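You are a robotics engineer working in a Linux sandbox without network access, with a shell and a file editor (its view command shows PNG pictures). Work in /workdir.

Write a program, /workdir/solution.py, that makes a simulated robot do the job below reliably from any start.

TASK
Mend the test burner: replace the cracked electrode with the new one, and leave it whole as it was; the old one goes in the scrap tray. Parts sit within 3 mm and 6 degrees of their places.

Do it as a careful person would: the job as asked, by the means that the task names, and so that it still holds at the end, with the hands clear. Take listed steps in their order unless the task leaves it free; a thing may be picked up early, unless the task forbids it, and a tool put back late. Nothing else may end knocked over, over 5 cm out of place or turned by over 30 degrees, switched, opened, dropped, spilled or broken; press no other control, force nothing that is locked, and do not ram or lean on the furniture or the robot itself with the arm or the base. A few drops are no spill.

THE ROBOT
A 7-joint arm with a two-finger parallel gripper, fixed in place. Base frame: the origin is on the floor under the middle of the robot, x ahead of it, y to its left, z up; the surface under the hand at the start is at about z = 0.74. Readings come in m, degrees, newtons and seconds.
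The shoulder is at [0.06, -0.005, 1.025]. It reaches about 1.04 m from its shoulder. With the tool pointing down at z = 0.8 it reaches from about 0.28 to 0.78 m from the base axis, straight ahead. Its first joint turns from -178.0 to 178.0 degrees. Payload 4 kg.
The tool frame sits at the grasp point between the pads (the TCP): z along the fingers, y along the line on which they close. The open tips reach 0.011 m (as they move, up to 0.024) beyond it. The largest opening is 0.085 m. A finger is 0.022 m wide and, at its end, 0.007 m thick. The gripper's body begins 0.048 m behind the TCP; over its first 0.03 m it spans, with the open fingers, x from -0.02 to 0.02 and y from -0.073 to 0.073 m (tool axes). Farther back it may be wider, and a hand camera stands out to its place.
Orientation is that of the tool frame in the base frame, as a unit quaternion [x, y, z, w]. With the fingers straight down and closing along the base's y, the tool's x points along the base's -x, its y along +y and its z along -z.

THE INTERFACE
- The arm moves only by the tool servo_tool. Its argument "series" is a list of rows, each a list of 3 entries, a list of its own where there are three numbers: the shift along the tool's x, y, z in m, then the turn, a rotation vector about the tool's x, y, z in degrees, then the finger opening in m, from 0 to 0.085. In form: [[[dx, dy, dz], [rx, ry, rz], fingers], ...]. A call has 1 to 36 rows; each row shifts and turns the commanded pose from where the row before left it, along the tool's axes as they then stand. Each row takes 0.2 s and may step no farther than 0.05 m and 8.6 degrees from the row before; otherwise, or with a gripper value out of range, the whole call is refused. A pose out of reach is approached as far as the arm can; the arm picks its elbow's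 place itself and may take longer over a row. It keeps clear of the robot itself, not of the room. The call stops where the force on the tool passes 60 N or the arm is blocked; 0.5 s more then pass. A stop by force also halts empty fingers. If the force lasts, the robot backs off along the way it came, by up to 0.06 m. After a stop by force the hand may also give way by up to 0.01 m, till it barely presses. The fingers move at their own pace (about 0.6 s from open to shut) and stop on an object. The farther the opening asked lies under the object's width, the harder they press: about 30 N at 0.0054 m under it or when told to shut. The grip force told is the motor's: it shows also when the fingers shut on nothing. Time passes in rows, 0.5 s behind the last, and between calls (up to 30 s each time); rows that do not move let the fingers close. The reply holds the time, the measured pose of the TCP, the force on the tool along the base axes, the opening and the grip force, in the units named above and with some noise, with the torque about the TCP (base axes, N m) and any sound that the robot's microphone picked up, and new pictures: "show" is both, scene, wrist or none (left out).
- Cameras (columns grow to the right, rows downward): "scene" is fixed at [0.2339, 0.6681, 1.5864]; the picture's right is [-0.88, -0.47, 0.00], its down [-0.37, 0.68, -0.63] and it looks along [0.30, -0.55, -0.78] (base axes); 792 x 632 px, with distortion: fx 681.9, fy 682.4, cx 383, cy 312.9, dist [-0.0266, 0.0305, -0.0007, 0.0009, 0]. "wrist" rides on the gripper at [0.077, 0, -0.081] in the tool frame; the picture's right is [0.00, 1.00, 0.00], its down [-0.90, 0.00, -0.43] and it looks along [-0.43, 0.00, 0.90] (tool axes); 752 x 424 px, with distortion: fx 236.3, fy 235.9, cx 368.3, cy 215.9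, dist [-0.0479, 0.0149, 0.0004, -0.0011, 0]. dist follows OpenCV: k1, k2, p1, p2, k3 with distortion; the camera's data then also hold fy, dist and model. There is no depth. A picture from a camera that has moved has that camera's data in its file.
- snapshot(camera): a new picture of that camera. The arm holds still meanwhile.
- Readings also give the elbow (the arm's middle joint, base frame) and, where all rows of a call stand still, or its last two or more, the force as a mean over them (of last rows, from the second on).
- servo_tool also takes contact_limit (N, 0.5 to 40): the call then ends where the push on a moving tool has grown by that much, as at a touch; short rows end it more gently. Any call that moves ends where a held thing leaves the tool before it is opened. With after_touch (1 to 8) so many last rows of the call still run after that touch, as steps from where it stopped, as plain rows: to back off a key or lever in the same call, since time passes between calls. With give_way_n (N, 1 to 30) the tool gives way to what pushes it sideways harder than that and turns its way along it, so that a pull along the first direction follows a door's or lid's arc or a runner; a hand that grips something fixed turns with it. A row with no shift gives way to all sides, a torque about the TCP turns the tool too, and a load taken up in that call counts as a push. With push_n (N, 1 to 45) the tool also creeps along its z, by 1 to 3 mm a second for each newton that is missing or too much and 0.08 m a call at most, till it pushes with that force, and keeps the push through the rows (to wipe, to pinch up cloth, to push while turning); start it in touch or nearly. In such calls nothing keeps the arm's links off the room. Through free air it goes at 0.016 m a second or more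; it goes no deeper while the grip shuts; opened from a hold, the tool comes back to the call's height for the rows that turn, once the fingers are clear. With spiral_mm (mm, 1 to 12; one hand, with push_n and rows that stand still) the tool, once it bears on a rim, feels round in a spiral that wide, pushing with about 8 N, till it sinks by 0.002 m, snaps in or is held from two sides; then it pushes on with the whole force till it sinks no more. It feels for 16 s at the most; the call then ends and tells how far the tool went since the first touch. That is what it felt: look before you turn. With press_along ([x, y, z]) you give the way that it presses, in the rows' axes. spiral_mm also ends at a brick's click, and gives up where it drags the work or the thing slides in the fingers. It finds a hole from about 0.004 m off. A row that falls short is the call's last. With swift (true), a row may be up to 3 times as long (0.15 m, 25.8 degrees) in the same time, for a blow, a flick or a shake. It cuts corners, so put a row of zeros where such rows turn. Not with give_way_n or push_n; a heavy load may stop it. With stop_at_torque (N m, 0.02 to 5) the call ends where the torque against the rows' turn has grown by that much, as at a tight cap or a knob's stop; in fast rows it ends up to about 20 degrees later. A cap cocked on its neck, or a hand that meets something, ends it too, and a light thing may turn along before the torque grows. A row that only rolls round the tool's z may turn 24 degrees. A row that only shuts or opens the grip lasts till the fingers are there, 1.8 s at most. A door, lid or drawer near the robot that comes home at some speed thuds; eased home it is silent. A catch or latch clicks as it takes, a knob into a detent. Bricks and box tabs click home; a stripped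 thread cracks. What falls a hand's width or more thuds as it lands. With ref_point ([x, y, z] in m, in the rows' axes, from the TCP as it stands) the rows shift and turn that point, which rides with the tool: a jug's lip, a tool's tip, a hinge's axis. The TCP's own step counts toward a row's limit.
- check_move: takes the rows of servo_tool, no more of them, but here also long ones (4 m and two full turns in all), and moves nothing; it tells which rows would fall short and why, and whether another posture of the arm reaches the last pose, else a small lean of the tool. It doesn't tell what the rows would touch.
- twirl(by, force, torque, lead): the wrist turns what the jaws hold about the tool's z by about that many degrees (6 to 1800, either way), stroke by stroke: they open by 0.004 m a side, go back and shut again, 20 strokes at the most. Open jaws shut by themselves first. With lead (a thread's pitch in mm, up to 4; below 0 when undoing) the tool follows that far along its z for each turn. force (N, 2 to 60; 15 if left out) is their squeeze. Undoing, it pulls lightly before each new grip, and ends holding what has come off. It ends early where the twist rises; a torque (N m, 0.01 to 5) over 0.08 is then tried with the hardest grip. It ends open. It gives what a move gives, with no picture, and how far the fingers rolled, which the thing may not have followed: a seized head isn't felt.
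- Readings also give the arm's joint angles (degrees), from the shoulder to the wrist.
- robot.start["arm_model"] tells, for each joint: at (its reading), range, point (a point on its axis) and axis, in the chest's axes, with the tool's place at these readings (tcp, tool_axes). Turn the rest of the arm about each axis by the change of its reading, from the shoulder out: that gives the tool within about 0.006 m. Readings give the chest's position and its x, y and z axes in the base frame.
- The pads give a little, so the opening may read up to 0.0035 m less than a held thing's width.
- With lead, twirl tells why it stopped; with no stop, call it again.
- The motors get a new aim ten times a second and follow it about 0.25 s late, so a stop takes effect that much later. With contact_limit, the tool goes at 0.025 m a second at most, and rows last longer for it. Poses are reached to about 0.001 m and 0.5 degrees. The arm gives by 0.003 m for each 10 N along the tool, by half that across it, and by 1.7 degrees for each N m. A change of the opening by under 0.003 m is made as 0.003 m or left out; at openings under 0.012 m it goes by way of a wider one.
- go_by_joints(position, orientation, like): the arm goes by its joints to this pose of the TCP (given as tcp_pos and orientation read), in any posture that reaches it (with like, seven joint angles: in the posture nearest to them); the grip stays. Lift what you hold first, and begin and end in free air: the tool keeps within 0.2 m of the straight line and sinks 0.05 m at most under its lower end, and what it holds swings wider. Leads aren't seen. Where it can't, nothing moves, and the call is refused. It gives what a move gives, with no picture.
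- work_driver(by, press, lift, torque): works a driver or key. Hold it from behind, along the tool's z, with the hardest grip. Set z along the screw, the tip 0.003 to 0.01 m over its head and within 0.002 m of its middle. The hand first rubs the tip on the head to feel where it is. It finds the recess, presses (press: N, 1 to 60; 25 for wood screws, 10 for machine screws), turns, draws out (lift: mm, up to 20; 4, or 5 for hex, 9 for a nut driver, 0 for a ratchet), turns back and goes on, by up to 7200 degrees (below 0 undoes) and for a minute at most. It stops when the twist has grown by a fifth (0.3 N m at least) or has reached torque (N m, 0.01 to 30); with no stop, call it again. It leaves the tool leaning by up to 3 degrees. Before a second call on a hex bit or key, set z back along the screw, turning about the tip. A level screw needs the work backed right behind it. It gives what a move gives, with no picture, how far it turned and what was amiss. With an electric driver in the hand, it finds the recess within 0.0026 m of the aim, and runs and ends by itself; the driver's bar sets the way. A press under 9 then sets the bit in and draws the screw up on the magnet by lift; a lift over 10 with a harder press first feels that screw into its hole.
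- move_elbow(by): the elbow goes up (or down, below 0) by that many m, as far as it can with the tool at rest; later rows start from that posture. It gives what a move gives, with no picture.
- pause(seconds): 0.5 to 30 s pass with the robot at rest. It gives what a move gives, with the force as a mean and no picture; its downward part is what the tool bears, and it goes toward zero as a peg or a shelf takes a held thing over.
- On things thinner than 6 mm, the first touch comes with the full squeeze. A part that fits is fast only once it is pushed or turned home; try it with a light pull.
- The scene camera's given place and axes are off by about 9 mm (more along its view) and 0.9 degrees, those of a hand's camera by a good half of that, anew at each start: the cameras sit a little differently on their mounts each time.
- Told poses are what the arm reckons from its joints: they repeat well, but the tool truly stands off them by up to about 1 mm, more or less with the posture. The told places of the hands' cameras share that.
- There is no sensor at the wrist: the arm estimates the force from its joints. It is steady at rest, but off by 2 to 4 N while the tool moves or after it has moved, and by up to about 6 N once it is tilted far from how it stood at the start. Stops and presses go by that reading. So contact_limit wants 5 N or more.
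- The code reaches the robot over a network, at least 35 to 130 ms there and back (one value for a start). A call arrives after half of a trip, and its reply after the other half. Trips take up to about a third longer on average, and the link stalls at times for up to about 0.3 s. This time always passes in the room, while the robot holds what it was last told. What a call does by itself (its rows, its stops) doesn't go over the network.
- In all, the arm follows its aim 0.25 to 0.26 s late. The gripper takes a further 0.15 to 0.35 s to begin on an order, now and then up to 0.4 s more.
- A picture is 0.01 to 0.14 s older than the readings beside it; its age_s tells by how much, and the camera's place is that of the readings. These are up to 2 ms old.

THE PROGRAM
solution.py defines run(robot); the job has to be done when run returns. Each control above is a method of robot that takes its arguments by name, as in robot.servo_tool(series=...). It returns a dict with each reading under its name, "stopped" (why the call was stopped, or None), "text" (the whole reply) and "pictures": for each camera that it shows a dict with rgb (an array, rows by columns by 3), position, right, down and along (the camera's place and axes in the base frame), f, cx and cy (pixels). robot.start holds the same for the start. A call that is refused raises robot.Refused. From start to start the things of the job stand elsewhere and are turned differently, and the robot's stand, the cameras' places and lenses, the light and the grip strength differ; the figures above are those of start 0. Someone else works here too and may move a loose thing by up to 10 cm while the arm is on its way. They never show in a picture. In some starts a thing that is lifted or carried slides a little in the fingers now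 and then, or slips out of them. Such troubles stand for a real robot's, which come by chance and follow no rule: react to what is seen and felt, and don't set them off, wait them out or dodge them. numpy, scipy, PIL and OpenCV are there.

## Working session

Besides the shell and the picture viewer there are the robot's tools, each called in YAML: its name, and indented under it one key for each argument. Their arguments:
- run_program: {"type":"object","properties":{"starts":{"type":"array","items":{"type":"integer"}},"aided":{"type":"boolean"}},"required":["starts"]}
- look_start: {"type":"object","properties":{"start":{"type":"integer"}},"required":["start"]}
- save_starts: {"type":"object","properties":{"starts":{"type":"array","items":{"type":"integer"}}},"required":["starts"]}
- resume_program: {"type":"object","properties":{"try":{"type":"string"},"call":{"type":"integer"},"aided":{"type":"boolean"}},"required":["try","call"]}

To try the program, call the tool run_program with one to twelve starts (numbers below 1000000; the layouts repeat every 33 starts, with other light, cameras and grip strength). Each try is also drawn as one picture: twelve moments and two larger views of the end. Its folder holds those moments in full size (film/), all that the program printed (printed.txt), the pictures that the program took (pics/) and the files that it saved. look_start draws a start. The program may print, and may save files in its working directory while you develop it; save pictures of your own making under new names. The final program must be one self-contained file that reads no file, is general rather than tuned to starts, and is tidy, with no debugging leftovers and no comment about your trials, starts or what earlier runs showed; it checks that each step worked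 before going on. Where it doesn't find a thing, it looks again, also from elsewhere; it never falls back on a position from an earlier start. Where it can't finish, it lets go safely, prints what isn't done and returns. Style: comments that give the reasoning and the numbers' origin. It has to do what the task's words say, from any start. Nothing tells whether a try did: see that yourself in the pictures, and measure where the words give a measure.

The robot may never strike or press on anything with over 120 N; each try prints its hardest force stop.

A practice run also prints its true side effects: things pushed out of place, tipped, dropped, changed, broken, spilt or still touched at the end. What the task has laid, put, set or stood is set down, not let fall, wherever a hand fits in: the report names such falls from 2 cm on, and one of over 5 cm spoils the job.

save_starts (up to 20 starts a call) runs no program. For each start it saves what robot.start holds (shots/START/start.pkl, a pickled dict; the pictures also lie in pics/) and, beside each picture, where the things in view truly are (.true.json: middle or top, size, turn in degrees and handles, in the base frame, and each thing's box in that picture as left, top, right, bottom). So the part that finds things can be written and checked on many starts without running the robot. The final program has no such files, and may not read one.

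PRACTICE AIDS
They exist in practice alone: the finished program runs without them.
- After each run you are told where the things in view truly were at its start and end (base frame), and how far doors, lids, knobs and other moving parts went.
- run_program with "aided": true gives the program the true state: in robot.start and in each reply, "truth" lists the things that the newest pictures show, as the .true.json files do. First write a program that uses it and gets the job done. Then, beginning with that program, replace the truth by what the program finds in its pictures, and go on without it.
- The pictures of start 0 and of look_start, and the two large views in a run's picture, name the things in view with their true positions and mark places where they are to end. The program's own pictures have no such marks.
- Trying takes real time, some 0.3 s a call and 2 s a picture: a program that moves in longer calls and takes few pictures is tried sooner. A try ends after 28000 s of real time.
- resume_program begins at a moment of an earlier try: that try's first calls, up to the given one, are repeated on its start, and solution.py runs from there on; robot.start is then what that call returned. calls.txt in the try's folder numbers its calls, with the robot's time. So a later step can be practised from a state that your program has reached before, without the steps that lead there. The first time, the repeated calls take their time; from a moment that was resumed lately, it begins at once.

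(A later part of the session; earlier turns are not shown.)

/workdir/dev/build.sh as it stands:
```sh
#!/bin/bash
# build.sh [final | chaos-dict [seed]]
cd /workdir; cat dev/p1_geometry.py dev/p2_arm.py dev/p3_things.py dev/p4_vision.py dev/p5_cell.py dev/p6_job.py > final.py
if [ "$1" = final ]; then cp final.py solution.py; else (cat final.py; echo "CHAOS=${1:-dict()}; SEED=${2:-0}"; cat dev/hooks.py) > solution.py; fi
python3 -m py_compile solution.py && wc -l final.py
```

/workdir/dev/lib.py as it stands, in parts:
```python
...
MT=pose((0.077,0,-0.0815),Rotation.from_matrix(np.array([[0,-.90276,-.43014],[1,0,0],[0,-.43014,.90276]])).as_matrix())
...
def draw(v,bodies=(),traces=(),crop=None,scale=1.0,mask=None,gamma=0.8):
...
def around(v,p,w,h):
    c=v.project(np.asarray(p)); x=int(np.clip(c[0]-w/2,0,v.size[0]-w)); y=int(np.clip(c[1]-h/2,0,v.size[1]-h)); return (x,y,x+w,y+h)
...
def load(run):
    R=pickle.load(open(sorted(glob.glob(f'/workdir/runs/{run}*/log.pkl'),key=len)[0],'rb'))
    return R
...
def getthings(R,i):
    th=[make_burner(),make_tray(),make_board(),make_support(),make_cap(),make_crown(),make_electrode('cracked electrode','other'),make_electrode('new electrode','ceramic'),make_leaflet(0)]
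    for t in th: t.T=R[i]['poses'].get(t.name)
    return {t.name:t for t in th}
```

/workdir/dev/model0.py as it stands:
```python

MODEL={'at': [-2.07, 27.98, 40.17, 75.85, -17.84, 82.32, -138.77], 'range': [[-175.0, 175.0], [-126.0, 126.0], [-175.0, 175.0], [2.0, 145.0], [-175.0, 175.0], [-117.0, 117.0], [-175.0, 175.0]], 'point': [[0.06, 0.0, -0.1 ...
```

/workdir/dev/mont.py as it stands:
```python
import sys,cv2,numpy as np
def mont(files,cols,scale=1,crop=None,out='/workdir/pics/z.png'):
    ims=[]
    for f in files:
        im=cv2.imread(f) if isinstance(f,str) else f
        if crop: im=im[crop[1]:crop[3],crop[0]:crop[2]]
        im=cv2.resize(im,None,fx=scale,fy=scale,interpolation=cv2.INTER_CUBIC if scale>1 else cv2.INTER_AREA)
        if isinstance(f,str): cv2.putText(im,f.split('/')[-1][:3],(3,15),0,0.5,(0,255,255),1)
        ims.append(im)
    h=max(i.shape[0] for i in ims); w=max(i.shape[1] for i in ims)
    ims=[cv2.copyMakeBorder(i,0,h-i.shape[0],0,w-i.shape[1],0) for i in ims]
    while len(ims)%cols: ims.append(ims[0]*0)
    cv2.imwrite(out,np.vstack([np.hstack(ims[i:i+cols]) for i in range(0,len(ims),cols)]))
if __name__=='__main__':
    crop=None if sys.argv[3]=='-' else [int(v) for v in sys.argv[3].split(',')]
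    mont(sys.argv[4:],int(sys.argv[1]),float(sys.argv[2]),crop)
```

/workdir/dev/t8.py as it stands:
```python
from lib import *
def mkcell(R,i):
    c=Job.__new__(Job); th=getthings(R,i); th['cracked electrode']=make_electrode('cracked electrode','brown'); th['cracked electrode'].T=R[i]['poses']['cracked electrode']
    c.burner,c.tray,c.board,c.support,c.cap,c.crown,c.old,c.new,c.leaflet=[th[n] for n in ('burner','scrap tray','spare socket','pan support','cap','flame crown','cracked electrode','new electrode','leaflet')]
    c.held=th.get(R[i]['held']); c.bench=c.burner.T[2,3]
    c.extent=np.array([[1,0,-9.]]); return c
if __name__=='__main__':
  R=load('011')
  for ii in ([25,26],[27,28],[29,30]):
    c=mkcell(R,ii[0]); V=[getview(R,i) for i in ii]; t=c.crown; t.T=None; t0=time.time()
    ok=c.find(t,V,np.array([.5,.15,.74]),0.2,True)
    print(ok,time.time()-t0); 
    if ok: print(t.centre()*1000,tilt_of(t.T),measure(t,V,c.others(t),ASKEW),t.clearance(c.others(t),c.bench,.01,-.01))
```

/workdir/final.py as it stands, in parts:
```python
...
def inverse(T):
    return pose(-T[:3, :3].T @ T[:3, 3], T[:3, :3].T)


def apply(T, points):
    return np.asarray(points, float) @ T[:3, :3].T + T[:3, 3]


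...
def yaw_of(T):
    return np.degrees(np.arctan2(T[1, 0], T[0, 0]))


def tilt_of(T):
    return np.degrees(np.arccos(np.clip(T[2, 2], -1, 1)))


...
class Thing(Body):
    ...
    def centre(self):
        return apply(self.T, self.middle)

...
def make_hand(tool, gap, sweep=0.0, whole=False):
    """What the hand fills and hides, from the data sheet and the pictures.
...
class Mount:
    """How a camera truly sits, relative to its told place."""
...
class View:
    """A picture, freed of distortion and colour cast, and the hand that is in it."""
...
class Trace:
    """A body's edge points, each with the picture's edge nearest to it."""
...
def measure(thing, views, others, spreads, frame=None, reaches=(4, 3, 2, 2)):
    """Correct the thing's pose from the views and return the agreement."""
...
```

View /workdir/runs/051_start199/film.png

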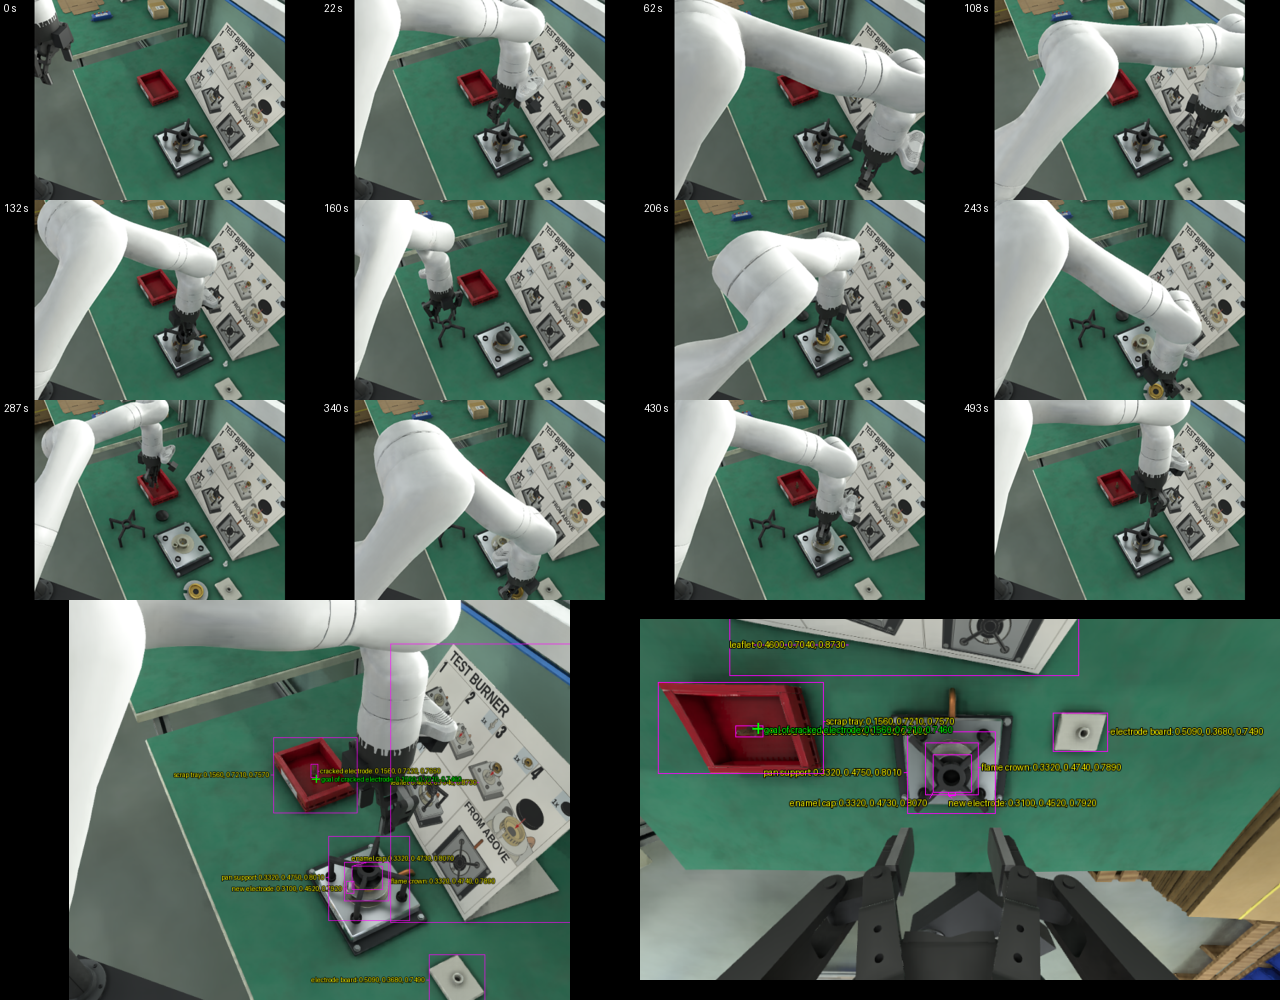

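run_program:
  starts: [210,211,212,213,214,215,216,217,218,219,220]

```text
start 210: the program ran to its end; ended at 515 s after 229 calls; force stops 0; side effects: none; picture: runs/052_start210/film.png
truly, at the start (base frame, m): new electrode middle [0.665, -0.169, 0.759], turned 97.0 degrees; flame crown middle [0.52, 0.0, 0.789], turned 180.0 degrees; enamel cap middle [0.52, 0.0, 0.807], turned -90.0 degrees; pan support middle [0.52, 0.0, 0.801], turned -90.0 degrees; cracked electrode middle [0.489, 0.0, 0.792], turned -90.0 degrees; scrap tray top [0.57, 0.3, 0.746], turned -90.0 degrees; scrap tray middle [0.57, 0.3, 0.757], turned -90.0 degrees; leaflet middle [0.803, 0.128, 0.873], turned -92.0 degrees
truly, at the end (base frame, m): new electrode middle [0.488, 0.0, 0.792], turned 97.0 degrees; flame crown middle [0.52, 0.0, 0.789], turned -179.0 degrees; enamel cap middle [0.519, -0.001, 0.807], turned -90.0 degrees; pan support middle [0.52, -0.001, 0.801], turned -90.0 degrees; cracked electrode middle [0.569, 0.3, 0.765], turned -90.0 degrees; scrap tray top [0.57, 0.3, 0.746], turned -90.0 degrees; electrode board middle [0.57, -0.2, 0.749], turned -90.0 degrees; leaflet middle [0.803, 0.128, 0.873], turned -92.0 degrees; scrap tray middle [0.57, 0.3, 0.757], turned -90.0 degrees
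Trying again: the flame crown is not where it was.
Trying again: the arm was stopped: stopped in row 1: the held thing left the tool; the commanded pose is now the measured one.
The burner is whole again with the new electrode; the old one is in the scrap tray.

start 211: the program ran to its end; ended at 459 s after 203 calls; force stops 0; side effects: none; picture: runs/052_start211/film.png
truly, at the start (base frame, m): new electrode middle [0.409, -0.064, 0.759], turned -122.0 degrees; flame crown middle [0.52, 0.0, 0.789], turned 180.0 degrees; enamel cap middle [0.52, 0.0, 0.807], turned -90.0 degrees; pan support middle [0.52, 0.0, 0.801], turned -90.0 degrees; cracked electrode middle [0.489, 0.0, 0.792], turned -90.0 degrees; scrap tray top [0.57, 0.3, 0.746], turned -90.0 degrees; scrap tray middle [0.57, 0.3, 0.757], turned -90.0 degrees
truly, at the end (base frame, m): new electrode middle [0.489, 0.001, 0.792], turned -119.0 degrees; flame crown middle [0.521, 0.001, 0.789], turned 178.0 degrees; enamel cap middle [0.52, 0.001, 0.807], turned -89.0 degrees; pan support middle [0.52, 0.001, 0.801], turned -90.0 degrees; cracked electrode middle [0.568, 0.302, 0.765], turned -90.0 degrees; scrap tray top [0.57, 0.3, 0.746], turned -90.0 degrees; leaflet middle [0.738, -0.105, 0.873], turned -95.0 degrees; electrode board middle [0.57, -0.2, 0.749], turned -90.0 degrees; scrap tray middle [0.57, 0.3, 0.757], turned -90.0 degrees
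The burner is whole again with the new electrode; the old one is in the scrap tray.

start 212: the program ran to its end; ended at 755 s after 247 calls; force stops 0; side effects: none; picture: runs/052_start212/film.png
truly, at the start (base frame, m): new electrode middle [0.597, 0.132, 0.759], turned -71.0 degrees; flame crown middle [0.52, 0.2, 0.789], turned 180.0 degrees; enamel cap middle [0.52, 0.2, 0.807], turned -90.0 degrees; pan support middle [0.52, 0.2, 0.801], turned -90.0 degrees; cracked electrode middle [0.489, 0.2, 0.792], turned -90.0 degrees; scrap tray top [0.57, 0.5, 0.746], turned -90.0 degrees; electrode board middle [0.57, 0.0, 0.749], turned -90.0 degrees; leaflet middle [0.804, 0.151, 0.873], turned -102.0 degrees
truly, at the end (base frame, m): new electrode middle [0.489, 0.2, 0.792], turned -65.0 degrees; flame crown middle [0.52, 0.199, 0.789], turned -179.0 degrees; enamel cap middle [0.52, 0.199, 0.807], turned -90.0 degrees; pan support middle [0.521, 0.2, 0.801], turned -90.0 degrees; cracked electrode middle [0.572, 0.501, 0.765], turned -30.0 degrees; scrap tray top [0.57, 0.5, 0.746], turned -90.0 degrees; electrode board middle [0.57, 0.0, 0.749], turned -90.0 degrees; leaflet middle [0.804, 0.151, 0.873], turned -102.0 degrees; scrap tray middle [0.57, 0.5, 0.757], turned -90.0 degrees
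Trying again: the arm was stopped: stopped in row 22: the held thing left the tool; the commanded pose is now the measured one.
The burner is whole again with the new electrode; the old one is in the scrap tray.

start 213: the program ran to its end; ended at 554 s after 236 calls; force stops 0; side effects: none; picture: runs/052_start213/film.png
truly, at the start (base frame, m): new electrode middle [0.417, 0.379, 0.759], turned 100.0 degrees; flame crown middle [0.439, 0.509, 0.789], turned -135.0 degrees; enamel cap middle [0.438, 0.509, 0.807], turned -45.0 degrees; pan support middle [0.438, 0.509, 0.801], turned -45.0 degrees; cracked electrode middle [0.416, 0.487, 0.792], turned -45.0 degrees; scrap tray top [0.262, 0.757, 0.746], turned -45.0 degrees; electrode board middle [0.615, 0.403, 0.749], turned -45.0 degrees
truly, at the end (base frame, m): new electrode middle [0.417, 0.486, 0.793], turned 91.0 degrees; flame crown middle [0.438, 0.51, 0.789], turned -129.0 degrees; enamel cap middle [0.437, 0.509, 0.807], turned -39.0 degrees; pan support middle [0.438, 0.51, 0.801], turned -45.0 degrees; cracked electrode middle [0.26, 0.758, 0.765], turned 7.0 degrees; scrap tray top [0.262, 0.757, 0.746], turned -45.0 degrees; electrode board middle [0.615, 0.403, 0.749], turned -45.0 degrees; leaflet middle [0.638, 0.713, 0.873], turned -49.0 degrees; scrap tray middle [0.262, 0.757, 0.757], turned -45.0 degrees
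Trying again: the arm was stopped: stopped in row 9: the held thing left the tool; the commanded pose is now the measured one.
Trying again: the arm was stopped: stopped in row 27: the held thing left the tool; the commanded pose is now the measured one.
The burner is whole again with the new electrode; the old one is in the scrap tray.

start 214: the program ran to its end; ended at 496 s after 222 calls; force stops 0; side effects: none; picture: runs/052_start214/film.png
truly, at the start (base frame, m): new electrode middle [0.43, 0.005, 0.759], turned 119.0 degrees; flame crown middle [0.52, 0.2, 0.789], turned 180.0 degrees; enamel cap middle [0.52, 0.2, 0.807], turned -90.0 degrees; pan support middle [0.52, 0.2, 0.801], turned -90.0 degrees; cracked electrode middle [0.489, 0.2, 0.792], turned -90.0 degrees; scrap tray top [0.57, 0.5, 0.746], turned -90.0 degrees; electrode board middle [0.57, 0.0, 0.749], turned -90.0 degrees
truly, at the end (base frame, m): new electrode middle [0.489, 0.2, 0.792], turned 123.0 degrees; flame crown middle [0.52, 0.2, 0.789], turned 180.0 degrees; enamel cap middle [0.52, 0.2, 0.807], turned -89.0 degrees; pan support middle [0.521, 0.2, 0.801], turned -90.0 degrees; cracked electrode middle [0.569, 0.501, 0.765], turned -154.0 degrees; scrap tray top [0.57, 0.5, 0.746], turned -90.0 degrees; electrode board middle [0.57, 0.0, 0.749], turned -90.0 degrees; leaflet middle [0.81, 0.151, 0.873], turned -77.0 degrees; scrap tray middle [0.57, 0.5, 0.757], turned -90.0 degrees
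Trying again: the arm was stopped: stopped in row 15: the held thing left the tool; the commanded pose is now the measured one.
The burner is whole again with the new electrode; the old one is in the scrap tray.

start 215: the program ran to its end; ended at 477 s after 202 calls; force stops 0; side effects: none; picture: runs/052_start215/film.png
truly, at the start (base frame, m): new electrode middle [0.31, 0.317, 0.759], turned -145.0 degrees; flame crown middle [0.297, 0.509, 0.789], turned -135.0 degrees; enamel cap middle [0.297, 0.509, 0.807], turned -45.0 degrees; pan support middle [0.297, 0.509, 0.801], turned -45.0 degrees; cracked electrode middle [0.275, 0.487, 0.792], turned -45.0 degrees; scrap tray top [0.12, 0.757, 0.746], turned -45.0 degrees; electrode board middle [0.474, 0.403, 0.749], turned -45.0 degrees
truly, at the end (base frame, m): new electrode middle [0.275, 0.487, 0.792], turned -139.0 degrees; flame crown middle [0.297, 0.509, 0.789], turned -135.0 degrees; enamel cap middle [0.297, 0.509, 0.807], turned -45.0 degrees; pan support middle [0.297, 0.509, 0.801], turned -45.0 degrees; cracked electrode middle [0.12, 0.757, 0.765], turned -85.0 degrees; scrap tray top [0.12, 0.757, 0.746], turned -45.0 degrees; leaflet middle [0.511, 0.667, 0.873], turned -57.0 degrees; electrode board middle [0.474, 0.403, 0.749], turned -45.0 degrees; scrap tray middle [0.12, 0.757, 0.757], turned -45.0 degrees
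The burner is whole again with the new electrode; the old one is in the scrap tray.

start 216: the program ran to its end; ended at 461 s after 202 calls; force stops 0; side effects: none; picture: runs/052_start216/film.png
truly, at the start (base frame, m): new electrode middle [0.331, 0.381, 0.759], turned 142.0 degrees; flame crown middle [0.333, 0.545, 0.789], turned -135.0 degrees; enamel cap middle [0.332, 0.544, 0.807], turned -45.0 degrees; pan support middle [0.332, 0.544, 0.801], turned -45.0 degrees; cracked electrode middle [0.311, 0.522, 0.792], turned -45.0 degrees; scrap tray top [0.156, 0.792, 0.746], turned -45.0 degrees; scrap tray middle [0.156, 0.792, 0.757], turned -45.0 degrees; electrode board middle [0.509, 0.438, 0.749], turned -45.0 degrees
truly, at the end (base frame, m): new electrode middle [0.311, 0.523, 0.792], turned 145.0 degrees; flame crown middle [0.333, 0.545, 0.789], turned -136.0 degrees; enamel cap middle [0.333, 0.545, 0.807], turned -45.0 degrees; pan support middle [0.333, 0.544, 0.801], turned -45.0 degrees; cracked electrode middle [0.156, 0.793, 0.765], turned -86.0 degrees; scrap tray top [0.156, 0.792, 0.746], turned -45.0 degrees; leaflet middle [0.41, 0.784, 0.873], turned -46.0 degrees; electrode board middle [0.509, 0.438, 0.749], turned -45.0 degrees; scrap tray middle [0.156, 0.792, 0.757], turned -45.0 degrees
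The burner is whole again with the new electrode; the old one is in the scrap tray.

start 217: the program ran to its end; ended at 466 s after 206 calls; force stops 0; side effects: none; picture: runs/052_start217/film.png
truly, at the start (base frame, m): new electrode middle [0.502, 0.38, 0.747], turned -123.0 degrees; flame crown middle [0.403, 0.474, 0.789], turned -135.0 degrees; enamel cap middle [0.403, 0.474, 0.807], turned -45.0 degrees; pan support middle [0.403, 0.474, 0.801], turned -45.0 degrees; cracked electrode middle [0.381, 0.452, 0.792], turned -45.0 degrees; scrap tray top [0.226, 0.721, 0.746], turned -45.0 degrees; electrode board middle [0.58, 0.368, 0.749], turned -45.0 degrees
truly, at the end (base frame, m): new electrode middle [0.381, 0.452, 0.792], turned 2.0 degrees; flame crown middle [0.403, 0.473, 0.789], turned -138.0 degrees; enamel cap middle [0.403, 0.474, 0.807], turned -39.0 degrees; pan support middle [0.403, 0.473, 0.801], turned -45.0 degrees; cracked electrode middle [0.226, 0.721, 0.765], turned 15.0 degrees; scrap tray top [0.226, 0.721, 0.746], turned -45.0 degrees; leaflet middle [0.609, 0.636, 0.873], turned -32.0 degrees; electrode board middle [0.58, 0.368, 0.749], turned -45.0 degrees; scrap tray middle [0.226, 0.721, 0.757], turned -45.0 degrees
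The burner is whole again with the new electrode; the old one is in the scrap tray.

start 218: the program ran to its end; ended at 471 s after 204 calls; force stops 0; side effects: none; picture: runs/052_start218/film.png
truly, at the start (base frame, m): new electrode middle [0.636, 0.376, 0.759], turned 84.0 degrees; flame crown middle [0.368, 0.438, 0.789], turned -135.0 degrees; enamel cap middle [0.368, 0.438, 0.807], turned -45.0 degrees; pan support middle [0.368, 0.438, 0.801], turned -45.0 degrees; cracked electrode middle [0.346, 0.416, 0.792], turned -45.0 degrees; scrap tray top [0.191, 0.686, 0.746], turned -45.0 degrees
truly, at the end (base frame, m): new electrode middle [0.346, 0.416, 0.792], turned 88.0 degrees; flame crown middle [0.368, 0.439, 0.789], turned -136.0 degrees; enamel cap middle [0.368, 0.438, 0.807], turned -44.0 degrees; pan support middle [0.368, 0.438, 0.801], turned -45.0 degrees; cracked electrode middle [0.191, 0.687, 0.765], turned -65.0 degrees; scrap tray top [0.191, 0.686, 0.746], turned -45.0 degrees; electrode board middle [0.545, 0.332, 0.749], turned -45.0 degrees; leaflet middle [0.653, 0.554, 0.873], turned -45.0 degrees; scrap tray middle [0.191, 0.686, 0.757], turned -45.0 degrees
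The burner is whole again with the new electrode; the old one is in the scrap tray.

start 219: the program ran to its end; ended at 460 s after 203 calls; force stops 0; side effects: none; picture: runs/052_start219/film.png
truly, at the start (base frame, m): new electrode middle [0.483, 0.457, 0.759], turned 12.0 degrees; flame crown middle [0.333, 0.474, 0.789], turned -135.0 degrees; enamel cap middle [0.332, 0.474, 0.807], turned -45.0 degrees; pan support middle [0.332, 0.474, 0.801], turned -45.0 degrees; cracked electrode middle [0.311, 0.452, 0.792], turned -45.0 degrees; scrap tray top [0.156, 0.721, 0.746], turned -45.0 degrees; electrode board middle [0.509, 0.368, 0.749], turned -45.0 degrees; leaflet middle [0.574, 0.563, 0.873], turned -44.0 degrees
truly, at the end (base frame, m): new electrode middle [0.311, 0.452, 0.792], turned 14.0 degrees; flame crown middle [0.332, 0.474, 0.789], turned -136.0 degrees; enamel cap middle [0.332, 0.474, 0.807], turned -45.0 degrees; pan support middle [0.333, 0.474, 0.801], turned -45.0 degrees; cracked electrode middle [0.156, 0.723, 0.765], turned -65.0 degrees; scrap tray top [0.156, 0.721, 0.746], turned -45.0 degrees; leaflet middle [0.574, 0.563, 0.873], turned -44.0 degrees; electrode board middle [0.509, 0.368, 0.749], turned -45.0 degrees; scrap tray middle [0.156, 0.721, 0.757], turned -45.0 degrees
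The burner is whole again with the new electrode; the old one is in the scrap tray.

start 220: the program ran to its end; ended at 517 s after 218 calls; force stops 0; side effects: none; picture: runs/052_start220/film.png
truly, at the start (base frame, m): new electrode middle [0.405, -0.109, 0.759], turned -58.0 degrees; flame crown middle [0.52, 0.0, 0.789], turned 180.0 degrees; enamel cap middle [0.52, 0.0, 0.807], turned -90.0 degrees; pan support middle [0.52, 0.0, 0.801], turned -90.0 degrees; cracked electrode middle [0.489, 0.0, 0.792], turned -90.0 degrees; scrap tray top [0.57, 0.3, 0.746], turned -90.0 degrees; electrode board middle [0.57, -0.2, 0.749], turned -90.0 degrees
truly, at the end (base frame, m): new electrode middle [0.488, 0.0, 0.792], turned -50.0 degrees; flame crown middle [0.52, 0.0, 0.789], turned 179.0 degrees; enamel cap middle [0.52, 0.0, 0.807], turned -91.0 degrees; pan support middle [0.521, 0.0, 0.801], turned -90.0 degrees; cracked electrode middle [0.57, 0.299, 0.765], turned -90.0 degrees; scrap tray top [0.57, 0.3, 0.746], turned -90.0 degrees; leaflet middle [0.757, 0.088, 0.873], turned -89.0 degrees; electrode board middle [0.57, -0.2, 0.749], turned -90.0 degrees; scrap tray middle [0.57, 0.3, 0.757], turned -90.0 degrees
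Trying again: the pan support is not where it was.
The burner is whole again with the new electrode; the old one is in the scrap tray.
```

```bash
cd /workdir; dev/build.sh
```

```text
1818 final.py
```

run_program:
  starts: [213,212]
  aided: true

```text
start 213: the program ran to its end; ended at 455 s after 203 calls; force stops 0; side effects: none; picture: runs/053_start213/film.png
truly, at the start (base frame, m): new electrode middle [0.417, 0.379, 0.759], turned 100.0 degrees; flame crown middle [0.439, 0.509, 0.789], turned -135.0 degrees; enamel cap middle [0.438, 0.509, 0.807], turned -45.0 degrees; pan support middle [0.438, 0.509, 0.801], turned -45.0 degrees; cracked electrode middle [0.416, 0.487, 0.792], turned -45.0 degrees; scrap tray top [0.262, 0.757, 0.746], turned -45.0 degrees; electrode board middle [0.615, 0.403, 0.749], turned -45.0 degrees
truly, at the end (base frame, m): new electrode middle [0.417, 0.488, 0.792], turned 101.0 degrees; flame crown middle [0.439, 0.51, 0.789], turned -136.0 degrees; enamel cap middle [0.439, 0.509, 0.807], turned -45.0 degrees; pan support middle [0.438, 0.509, 0.801], turned -45.0 degrees; cracked electrode middle [0.26, 0.759, 0.765], turned 15.0 degrees; scrap tray top [0.262, 0.757, 0.746], turned -45.0 degrees; electrode board middle [0.615, 0.403, 0.749], turned -45.0 degrees; leaflet middle [0.638, 0.713, 0.873], turned -49.0 degrees; scrap tray middle [0.262, 0.757, 0.757], turned -45.0 degrees
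The burner is whole again with the new electrode; the old one is in the scrap tray.

start 212: the program ran to its end; ended at 445 s after 204 calls; force stops 0; side effects: none; picture: runs/053_start212/film.png
truly, at the start (base frame, m): new electrode middle [0.597, 0.132, 0.759], turned -71.0 degrees; flame crown middle [0.52, 0.2, 0.789], turned 180.0 degrees; enamel cap middle [0.52, 0.2, 0.807], turned -90.0 degrees; pan support middle [0.52, 0.2, 0.801], turned -90.0 degrees; cracked electrode middle [0.489, 0.2, 0.792], turned -90.0 degrees; scrap tray top [0.57, 0.5, 0.746], turned -90.0 degrees; electrode board middle [0.57, 0.0, 0.749], turned -90.0 degrees; leaflet middle [0.804, 0.151, 0.873], turned -102.0 degrees
truly, at the end (base frame, m): new electrode middle [0.49, 0.2, 0.792], turned -66.0 degrees; flame crown middle [0.521, 0.2, 0.789], turned -179.0 degrees; enamel cap middle [0.52, 0.199, 0.807], turned -90.0 degrees; pan support middle [0.52, 0.2, 0.801], turned -90.0 degrees; cracked electrode middle [0.571, 0.501, 0.765], turned -48.0 degrees; scrap tray top [0.57, 0.5, 0.746], turned -90.0 degrees; electrode board middle [0.57, 0.0, 0.749], turned -90.0 degrees; leaflet middle [0.804, 0.151, 0.873], turned -102.0 degrees; scrap tray middle [0.57, 0.5, 0.757], turned -90.0 degrees
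The burner is whole again with the new electrode; the old one is in the scrap tray.
```

```bash
cd /workdir; ls runs/052_start213 runs/052_start213/film; ls runs/052_start213/pics | head -5; ls runs/052_start213/pics | wc -l; sed -n '1,4p;112,200p' runs/052_start213/calls.txt | cut -c1-170; cat dev/mkresume.py; cat runs/052_start213/pics/040_wrist.json
```

```text
runs/052_start213:
calls.txt
film
film.png
pics
printed.txt
solution.py

runs/052_start213/film:
00_0s.png
01_21s.png
02_60s.png
03_110s.png
04_144s.png
05_171s.png
06_220s.png
07_260s.png
08_324s.png
09_381s.png
10_475s.png
11_554s.png
000_scene.json
000_scene.png
000_wrist.json
000_wrist.png
007_wrist.json
160
1 1.4 s servo_tool
2 2.4 s servo_tool
3 9.9 s go_by_joints
4 12.8 s servo_tool
112 287.6 s servo_tool
113 288.6 s servo_tool
114 291.1 s servo_tool
115 293.3 s servo_tool
116 294.1 s servo_tool
117 296.1 s servo_tool
118 296.9 s servo_tool
119 302.9 s servo_tool
120 303.7 s servo_tool
121 307.9 s servo_tool
122 310.5 s servo_tool
123 312.5 s servo_tool
124 314.1 s servo_tool
125 316.1 s servo_tool
126 318.4 s servo_tool
127 319.2 s servo_tool
128 323.5 s servo_tool
129 324.3 s servo_tool
130 331.9 s servo_tool
131 332.7 s servo_tool
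132 334.4 s servo_tool
133 335.2 s servo_tool
134 336.1 s servo_tool
135 338.5 s servo_tool
136 340.5 s servo_tool
137 341.2 s servo_tool
138 342.9 s servo_tool
139 343.6 s servo_tool
140 347.8 s servo_tool
141 348.5 s servo_tool
142 349.8 s servo_tool
143 354.1 s servo_tool
144 355.7 s servo_tool
145 357.2 s servo_tool
146 359.2 s servo_tool
147 361.4 s servo_tool
148 362.2 s servo_tool
149 365.9 s servo_tool
150 366.7 s servo_tool
151 372.2 s servo_tool
152 373.8 s servo_tool
153 374.6 s servo_tool
154 375.7 s servo_tool
155 376.5 s servo_tool
156 377.5 s servo_tool
157 379.4 s servo_tool
158 381.4 s servo_tool
159 382.2 s servo_tool
160 383.8 s servo_tool
161 384.6 s servo_tool
162 390.6 s servo_tool
163 391.4 s servo_tool
164 392.7 s servo_tool
165 398.3 s servo_tool
166 400.2 s servo_tool
167 401.8 s servo_tool
168 403.8 s servo_tool
169 406.0 s servo_tool
170 406.7 s servo_tool
171 410.6 s servo_tool
172 411.4 s servo_tool
173 415.2 s servo_tool
174 417.0 s servo_tool
175 417.8 s servo_tool
176 419.5 s servo_tool
177 420.3 s servo_tool
178 421.3 s servo_tool
179 423.2 s servo_tool
180 425.4 s servo_tool
181 426.2 s servo_tool
182 427.8 s servo_tool
183 428.6 s servo_tool
184 435.1 s servo_tool
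185 435.9 s servo_tool
186 437.1 s servo_tool
187 440.4 s servo_tool
188 442.0 s servo_tool
189 443.6 s servo_tool
190 445.6 s servo_tool
191 447.7 s servo_tool
192 448.5 s servo_tool
193 452.2 s servo_tool
194 453.0 s servo_tool
195 456.7 s servo_tool
196 457.5 s servo_tool
197 458.3 s servo_tool
198 459.4 s servo_tool
199 460.2 s servo_tool
200 461.2 s servo_tool
# mkresume.py RUN picture doubted-name : appends the believed state to solution.py (dev only)
from t8 import *
import model0,base64,zlib
R=load(sys.argv[1]); i=int(sys.argv[2]); c=mkcell(R,7); c.map_bench([getview(R,k) for k in range(7)])
S=dict(poses={k:None if v is None else v.tolist() for k,v in R[i]['poses'].items()},mount=R[-1]['mount'].tolist(),bench=float(R[-1]['bench']),extent=c.extent.tolist(),nb=np.int16(c.not_bare.data*1000).tolist(),model=model0.MODEL,doubted=sys.argv[3])
blob=base64.b64encode(zlib.compress(repr(S).encode())).decode()
open('/workdir/solution.py','a').write(f'''
import base64,zlib
_ST=eval(zlib.decompress(base64.b64decode("{blob}")))
_init2=Job.__init__
def _init3(self,robot):
    robot.start["arm_model"]=_ST["model"]; _init2(self,robot)
    for t in self.things:
        T=_ST["poses"].get(t.name); t.T=None if T is None else np.array(T)
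        if t.name==_ST["doubted"]: t.doubted=True; d=t
    self.mount.T=np.array(_ST["mount"]); self.bench=_ST["bench"]; self.extent=np.array(_ST["extent"]); self.not_bare=cKDTree(np.array(_ST["nb"])/1000); self.surveyed=True
    self.arm.opening=self.arm.gap
    if d.T is not None: d.T=shifted(d.T,[0,0,-0.04])
Job.__init__=_init3
''')
{"position": [0.3927, 0.4532, 0.9624], "right": [0.9547, 0.2975, 0.0037], "down": [0.2666, -0.8609, 0.4335], "along": [0.1321, -0.4128, -0.9011], "f": 236.3, "cx": 368.3, "cy": 215.9, "fy": 235.9, "dist": [-0.0479, 0.0149, 0.0004, -0.0011, 0], "model": "radial", "age_s": 0.111}
```

View /workdir/runs/052_start213/film.png

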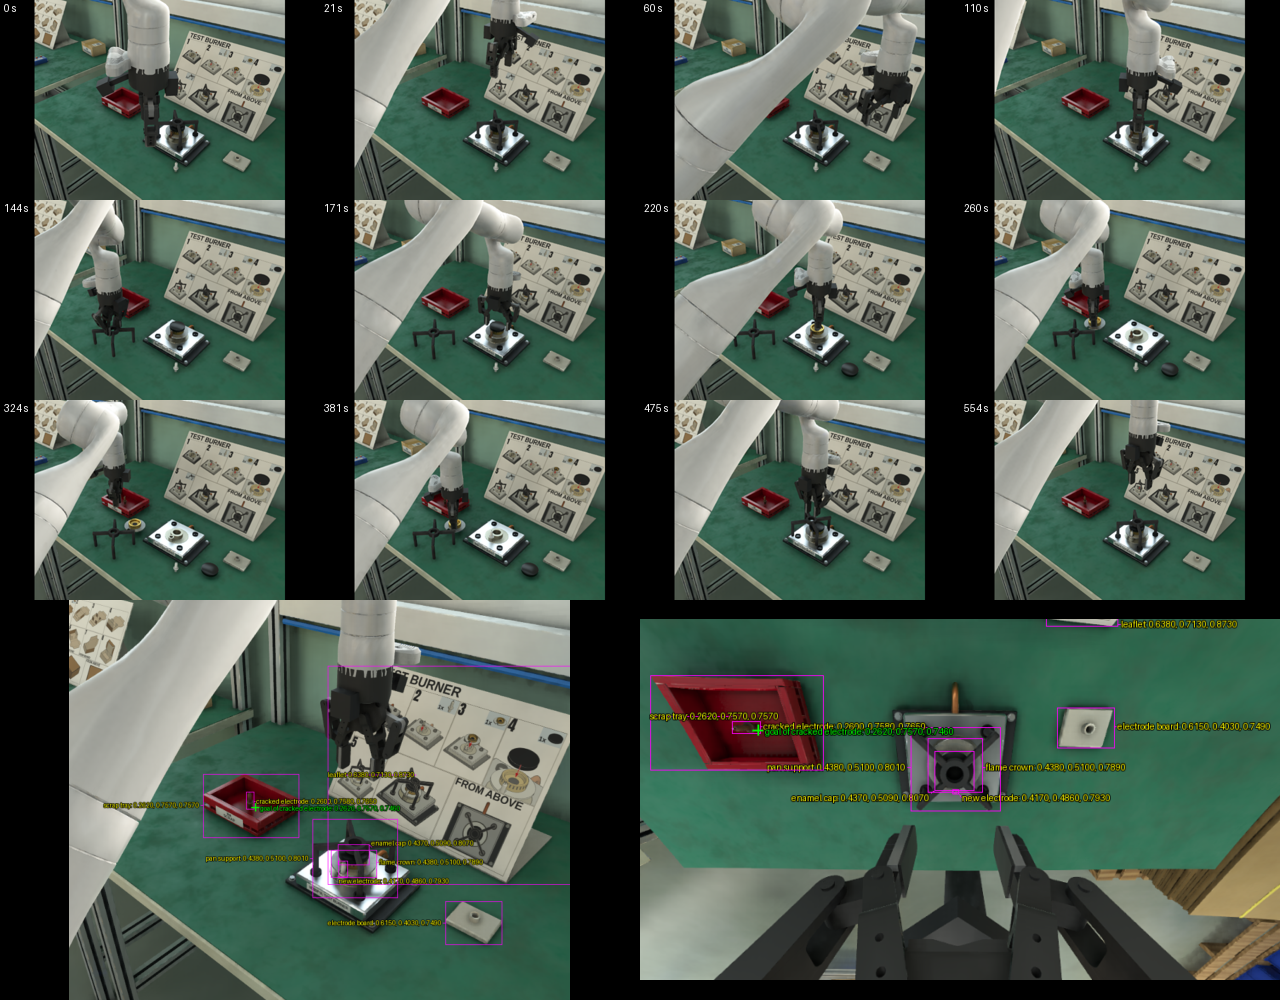

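```bash
cd /workdir; ls runs/052_start213/pics/*wrist.png | tail -22 | xargs -n1 basename | tr '\n' ' '; sed -n '200,240p' runs/052_start213/calls.txt | tr '\n' ';'; cd runs/052_start213/pics; python3 /workdir/dev/mont.py 4 1.0 210,20,540,330 $(ls *wrist.png | tail -16)
```

```text
202_wrist.png 204_wrist.png 207_wrist.png 209_wrist.png 214_wrist.png 216_wrist.png 218_wrist.png 226_wrist.png 228_wrist.png 231_wrist.png 233_wrist.png 237_wrist.png 239_wrist.png 246_wrist.png 248_wrist.png 251_wrist.png 253_wrist.png 257_wrist.png 259_wrist.png 261_wrist.png 268_wrist.png 271_wrist.png 200 461.2 s servo_tool;201 463.3 s servo_tool;202 465.3 s servo_tool;203 466.1 s servo_tool;204 467.8 s servo_tool;205 468.6 s servo_tool;206 474.9 s servo_tool;207 476.9 s servo_tool;208 477.7 s servo_tool;209 480.3 s servo_tool;210 481.1 s servo_tool;211 481.8 s servo_tool;212 486.1 s servo_tool;213 486.9 s servo_tool;214 518.9 s servo_tool;215 519.7 s servo_tool;216 520.8 s servo_tool;217 521.6 s servo_tool;218 522.6 s servo_tool;219 524.7 s servo_tool;220 526.7 s servo_tool;221 527.5 s servo_tool;222 529.2 s servo_tool;223 530.0 s servo_tool;224 532.1 s servo_tool;225 532.8 s servo_tool;226 534.2 s servo_tool;227 537.3 s servo_tool;228 538.8 s servo_tool;229 540.4 s servo_tool;230 542.4 s servo_tool;231 544.6 s servo_tool;232 545.4 s servo_tool;233 549.1 s servo_tool;234 549.9 s servo_tool;235 551.1 s servo_tool;236 554.1 s servo_tool;
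```

View /workdir/pics/z.png

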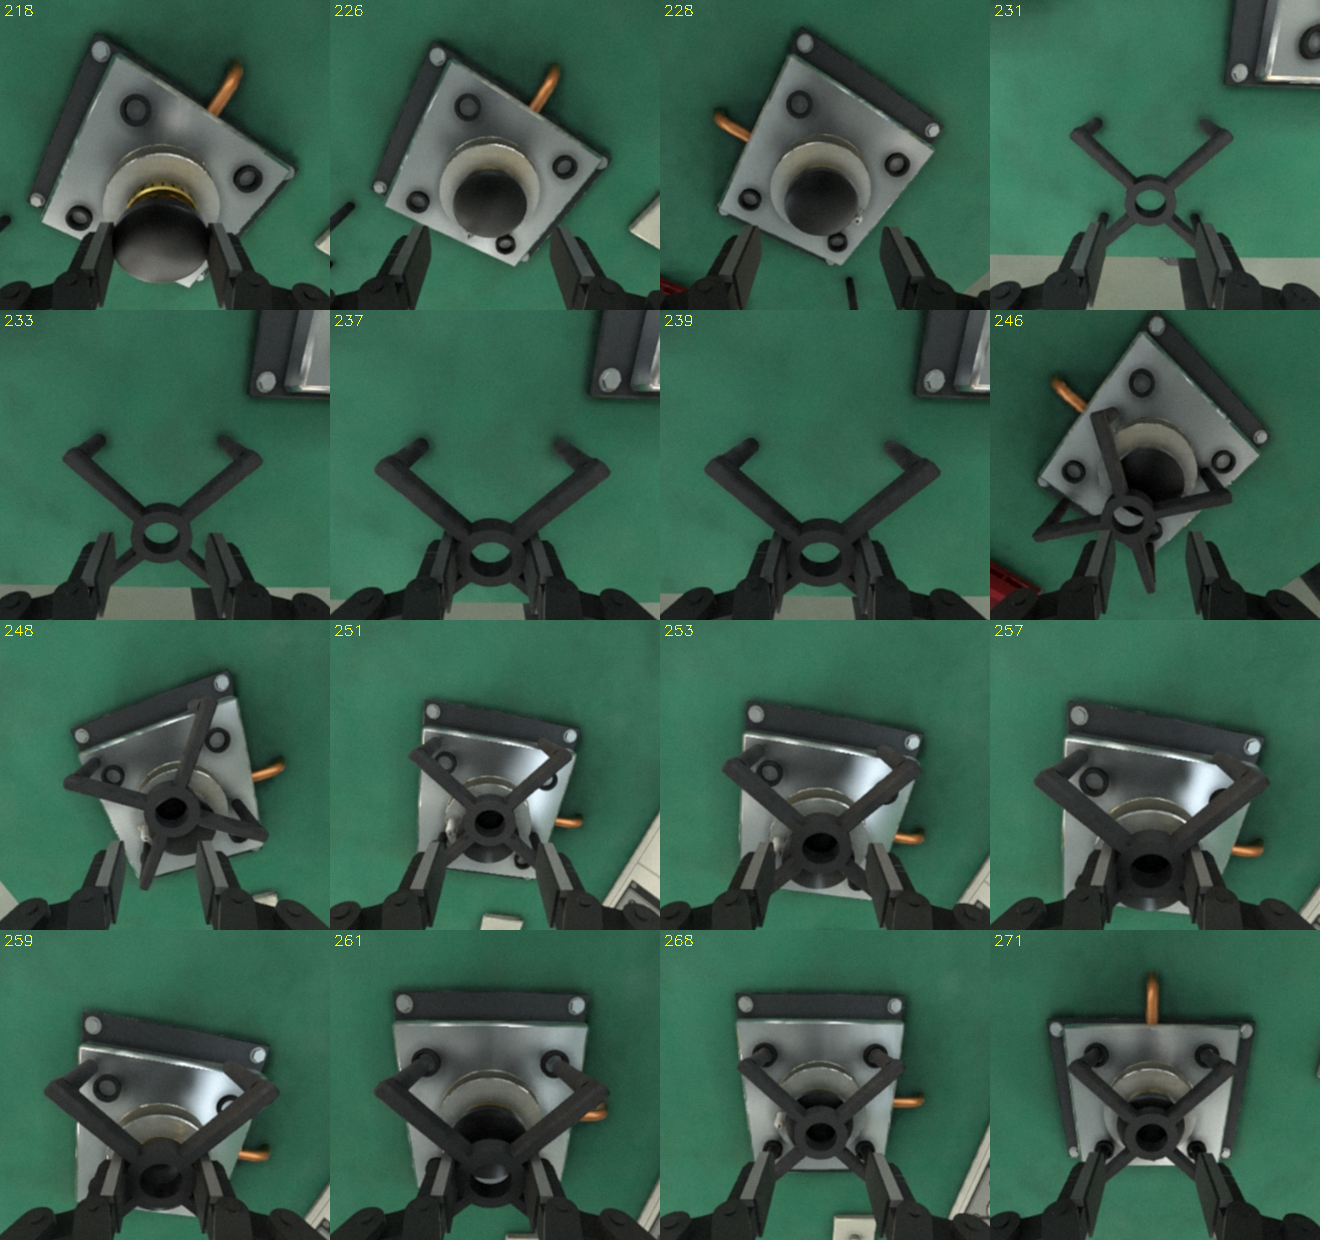

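```bash
cd /workdir/dev; cat > u1.py <<'E'
from lib import *
import os
def picview(run,n,mount,gap):
    j=json.load(open(f'/workdir/runs/{run}/pics/{n}_wrist.json')); j['rgb']=cv2.imread(f'/workdir/runs/{run}/pics/{n}_wrist.png')[...,::-1].copy()
    m=Mount(); m.T=mount; v=View(j,m,None); v.hand=make_hand(v.told@inverse(MT),gap); v.gap=gap; v.index=n; return v
def rel(B,th):
    L=inverse(B)@th.T; c=(apply(inverse(B),th.centre())-apply(th.seat,th.middle))*1000
    return f"c={c} yaw={yaw_of(L):.1f} tilt={tilt_of(L):.1f}"
if __name__=='__main__':
    R=load('053_start213'); mount=R[-1]['mount']; ims=[]
    for ns,gap,sup in (([207,209] ,0.06,0),([226,228],0.065,0),([268,271],0.05,1),([246,248],0.05,2)):
        th=getthings(R,-1); B=th['burner'].T
        for k in ('cap','flame crown','new electrode','pan support'): th[k].T=B@th[k].seat
        if sup!=1: th['pan support'].T=None
        if ns[0]==207: th['cap'].T=None
        views=[picview('052_start213',n,mount,gap) for n in ns]
        oth=lambda t:[o for o in th.values() if o.T is not None and o is not t]
        c,e=th['flame crown'],th['new electrode']
        s=measure(e,views,oth(e),(2,2,0.4,4,4,0)); print(ns,'elec',round(s,2),rel(B,e))
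        s=measure(c,views,oth(c),(1,1,0.5,1,1,4)); print(ns,'crown',round(s,2),rel(B,c))
        for v in views:
            tr=[Trace(v,t,oth(t)+[v.hand],2) for t in (c,e)]
            cr=around(v,e.centre(),80,80)
            ims+=[draw(v,crop=cr,scale=4),draw(v,traces=tr,crop=cr,scale=4)]
    mont(ims,4)
E
python3 u1.py
```

```text
[207, 209] elec 0.0 c=[-0.24 -0.13 -0.  ] yaw=-0.0 tilt=0.1
[207, 209] crown 0.79 c=[ 0.49  0.38 -0.11] yaw=1.1 tilt=0.8
[226, 228] elec 0.6 c=[ 2.49 -0.28 -0.11] yaw=-0.1 tilt=1.7
[226, 228] crown 0.84 c=[ 0.82  0.28 -0.51] yaw=0.6 tilt=1.8
[268, 271] elec 0.3 c=[ 0.05 -0.63  0.01] yaw=-0.0 tilt=0.6
[268, 271] crown 0.73 c=[ 0.2   0.88 -0.61] yaw=-1.1 tilt=1.5
[246, 248] elec 0.57 c=[-0.07 -0.74  0.02] yaw=0.0 tilt=0.9
[246, 248] crown 0.6 c=[-0.    0.7  -0.71] yaw=4.6 tilt=0.9
```

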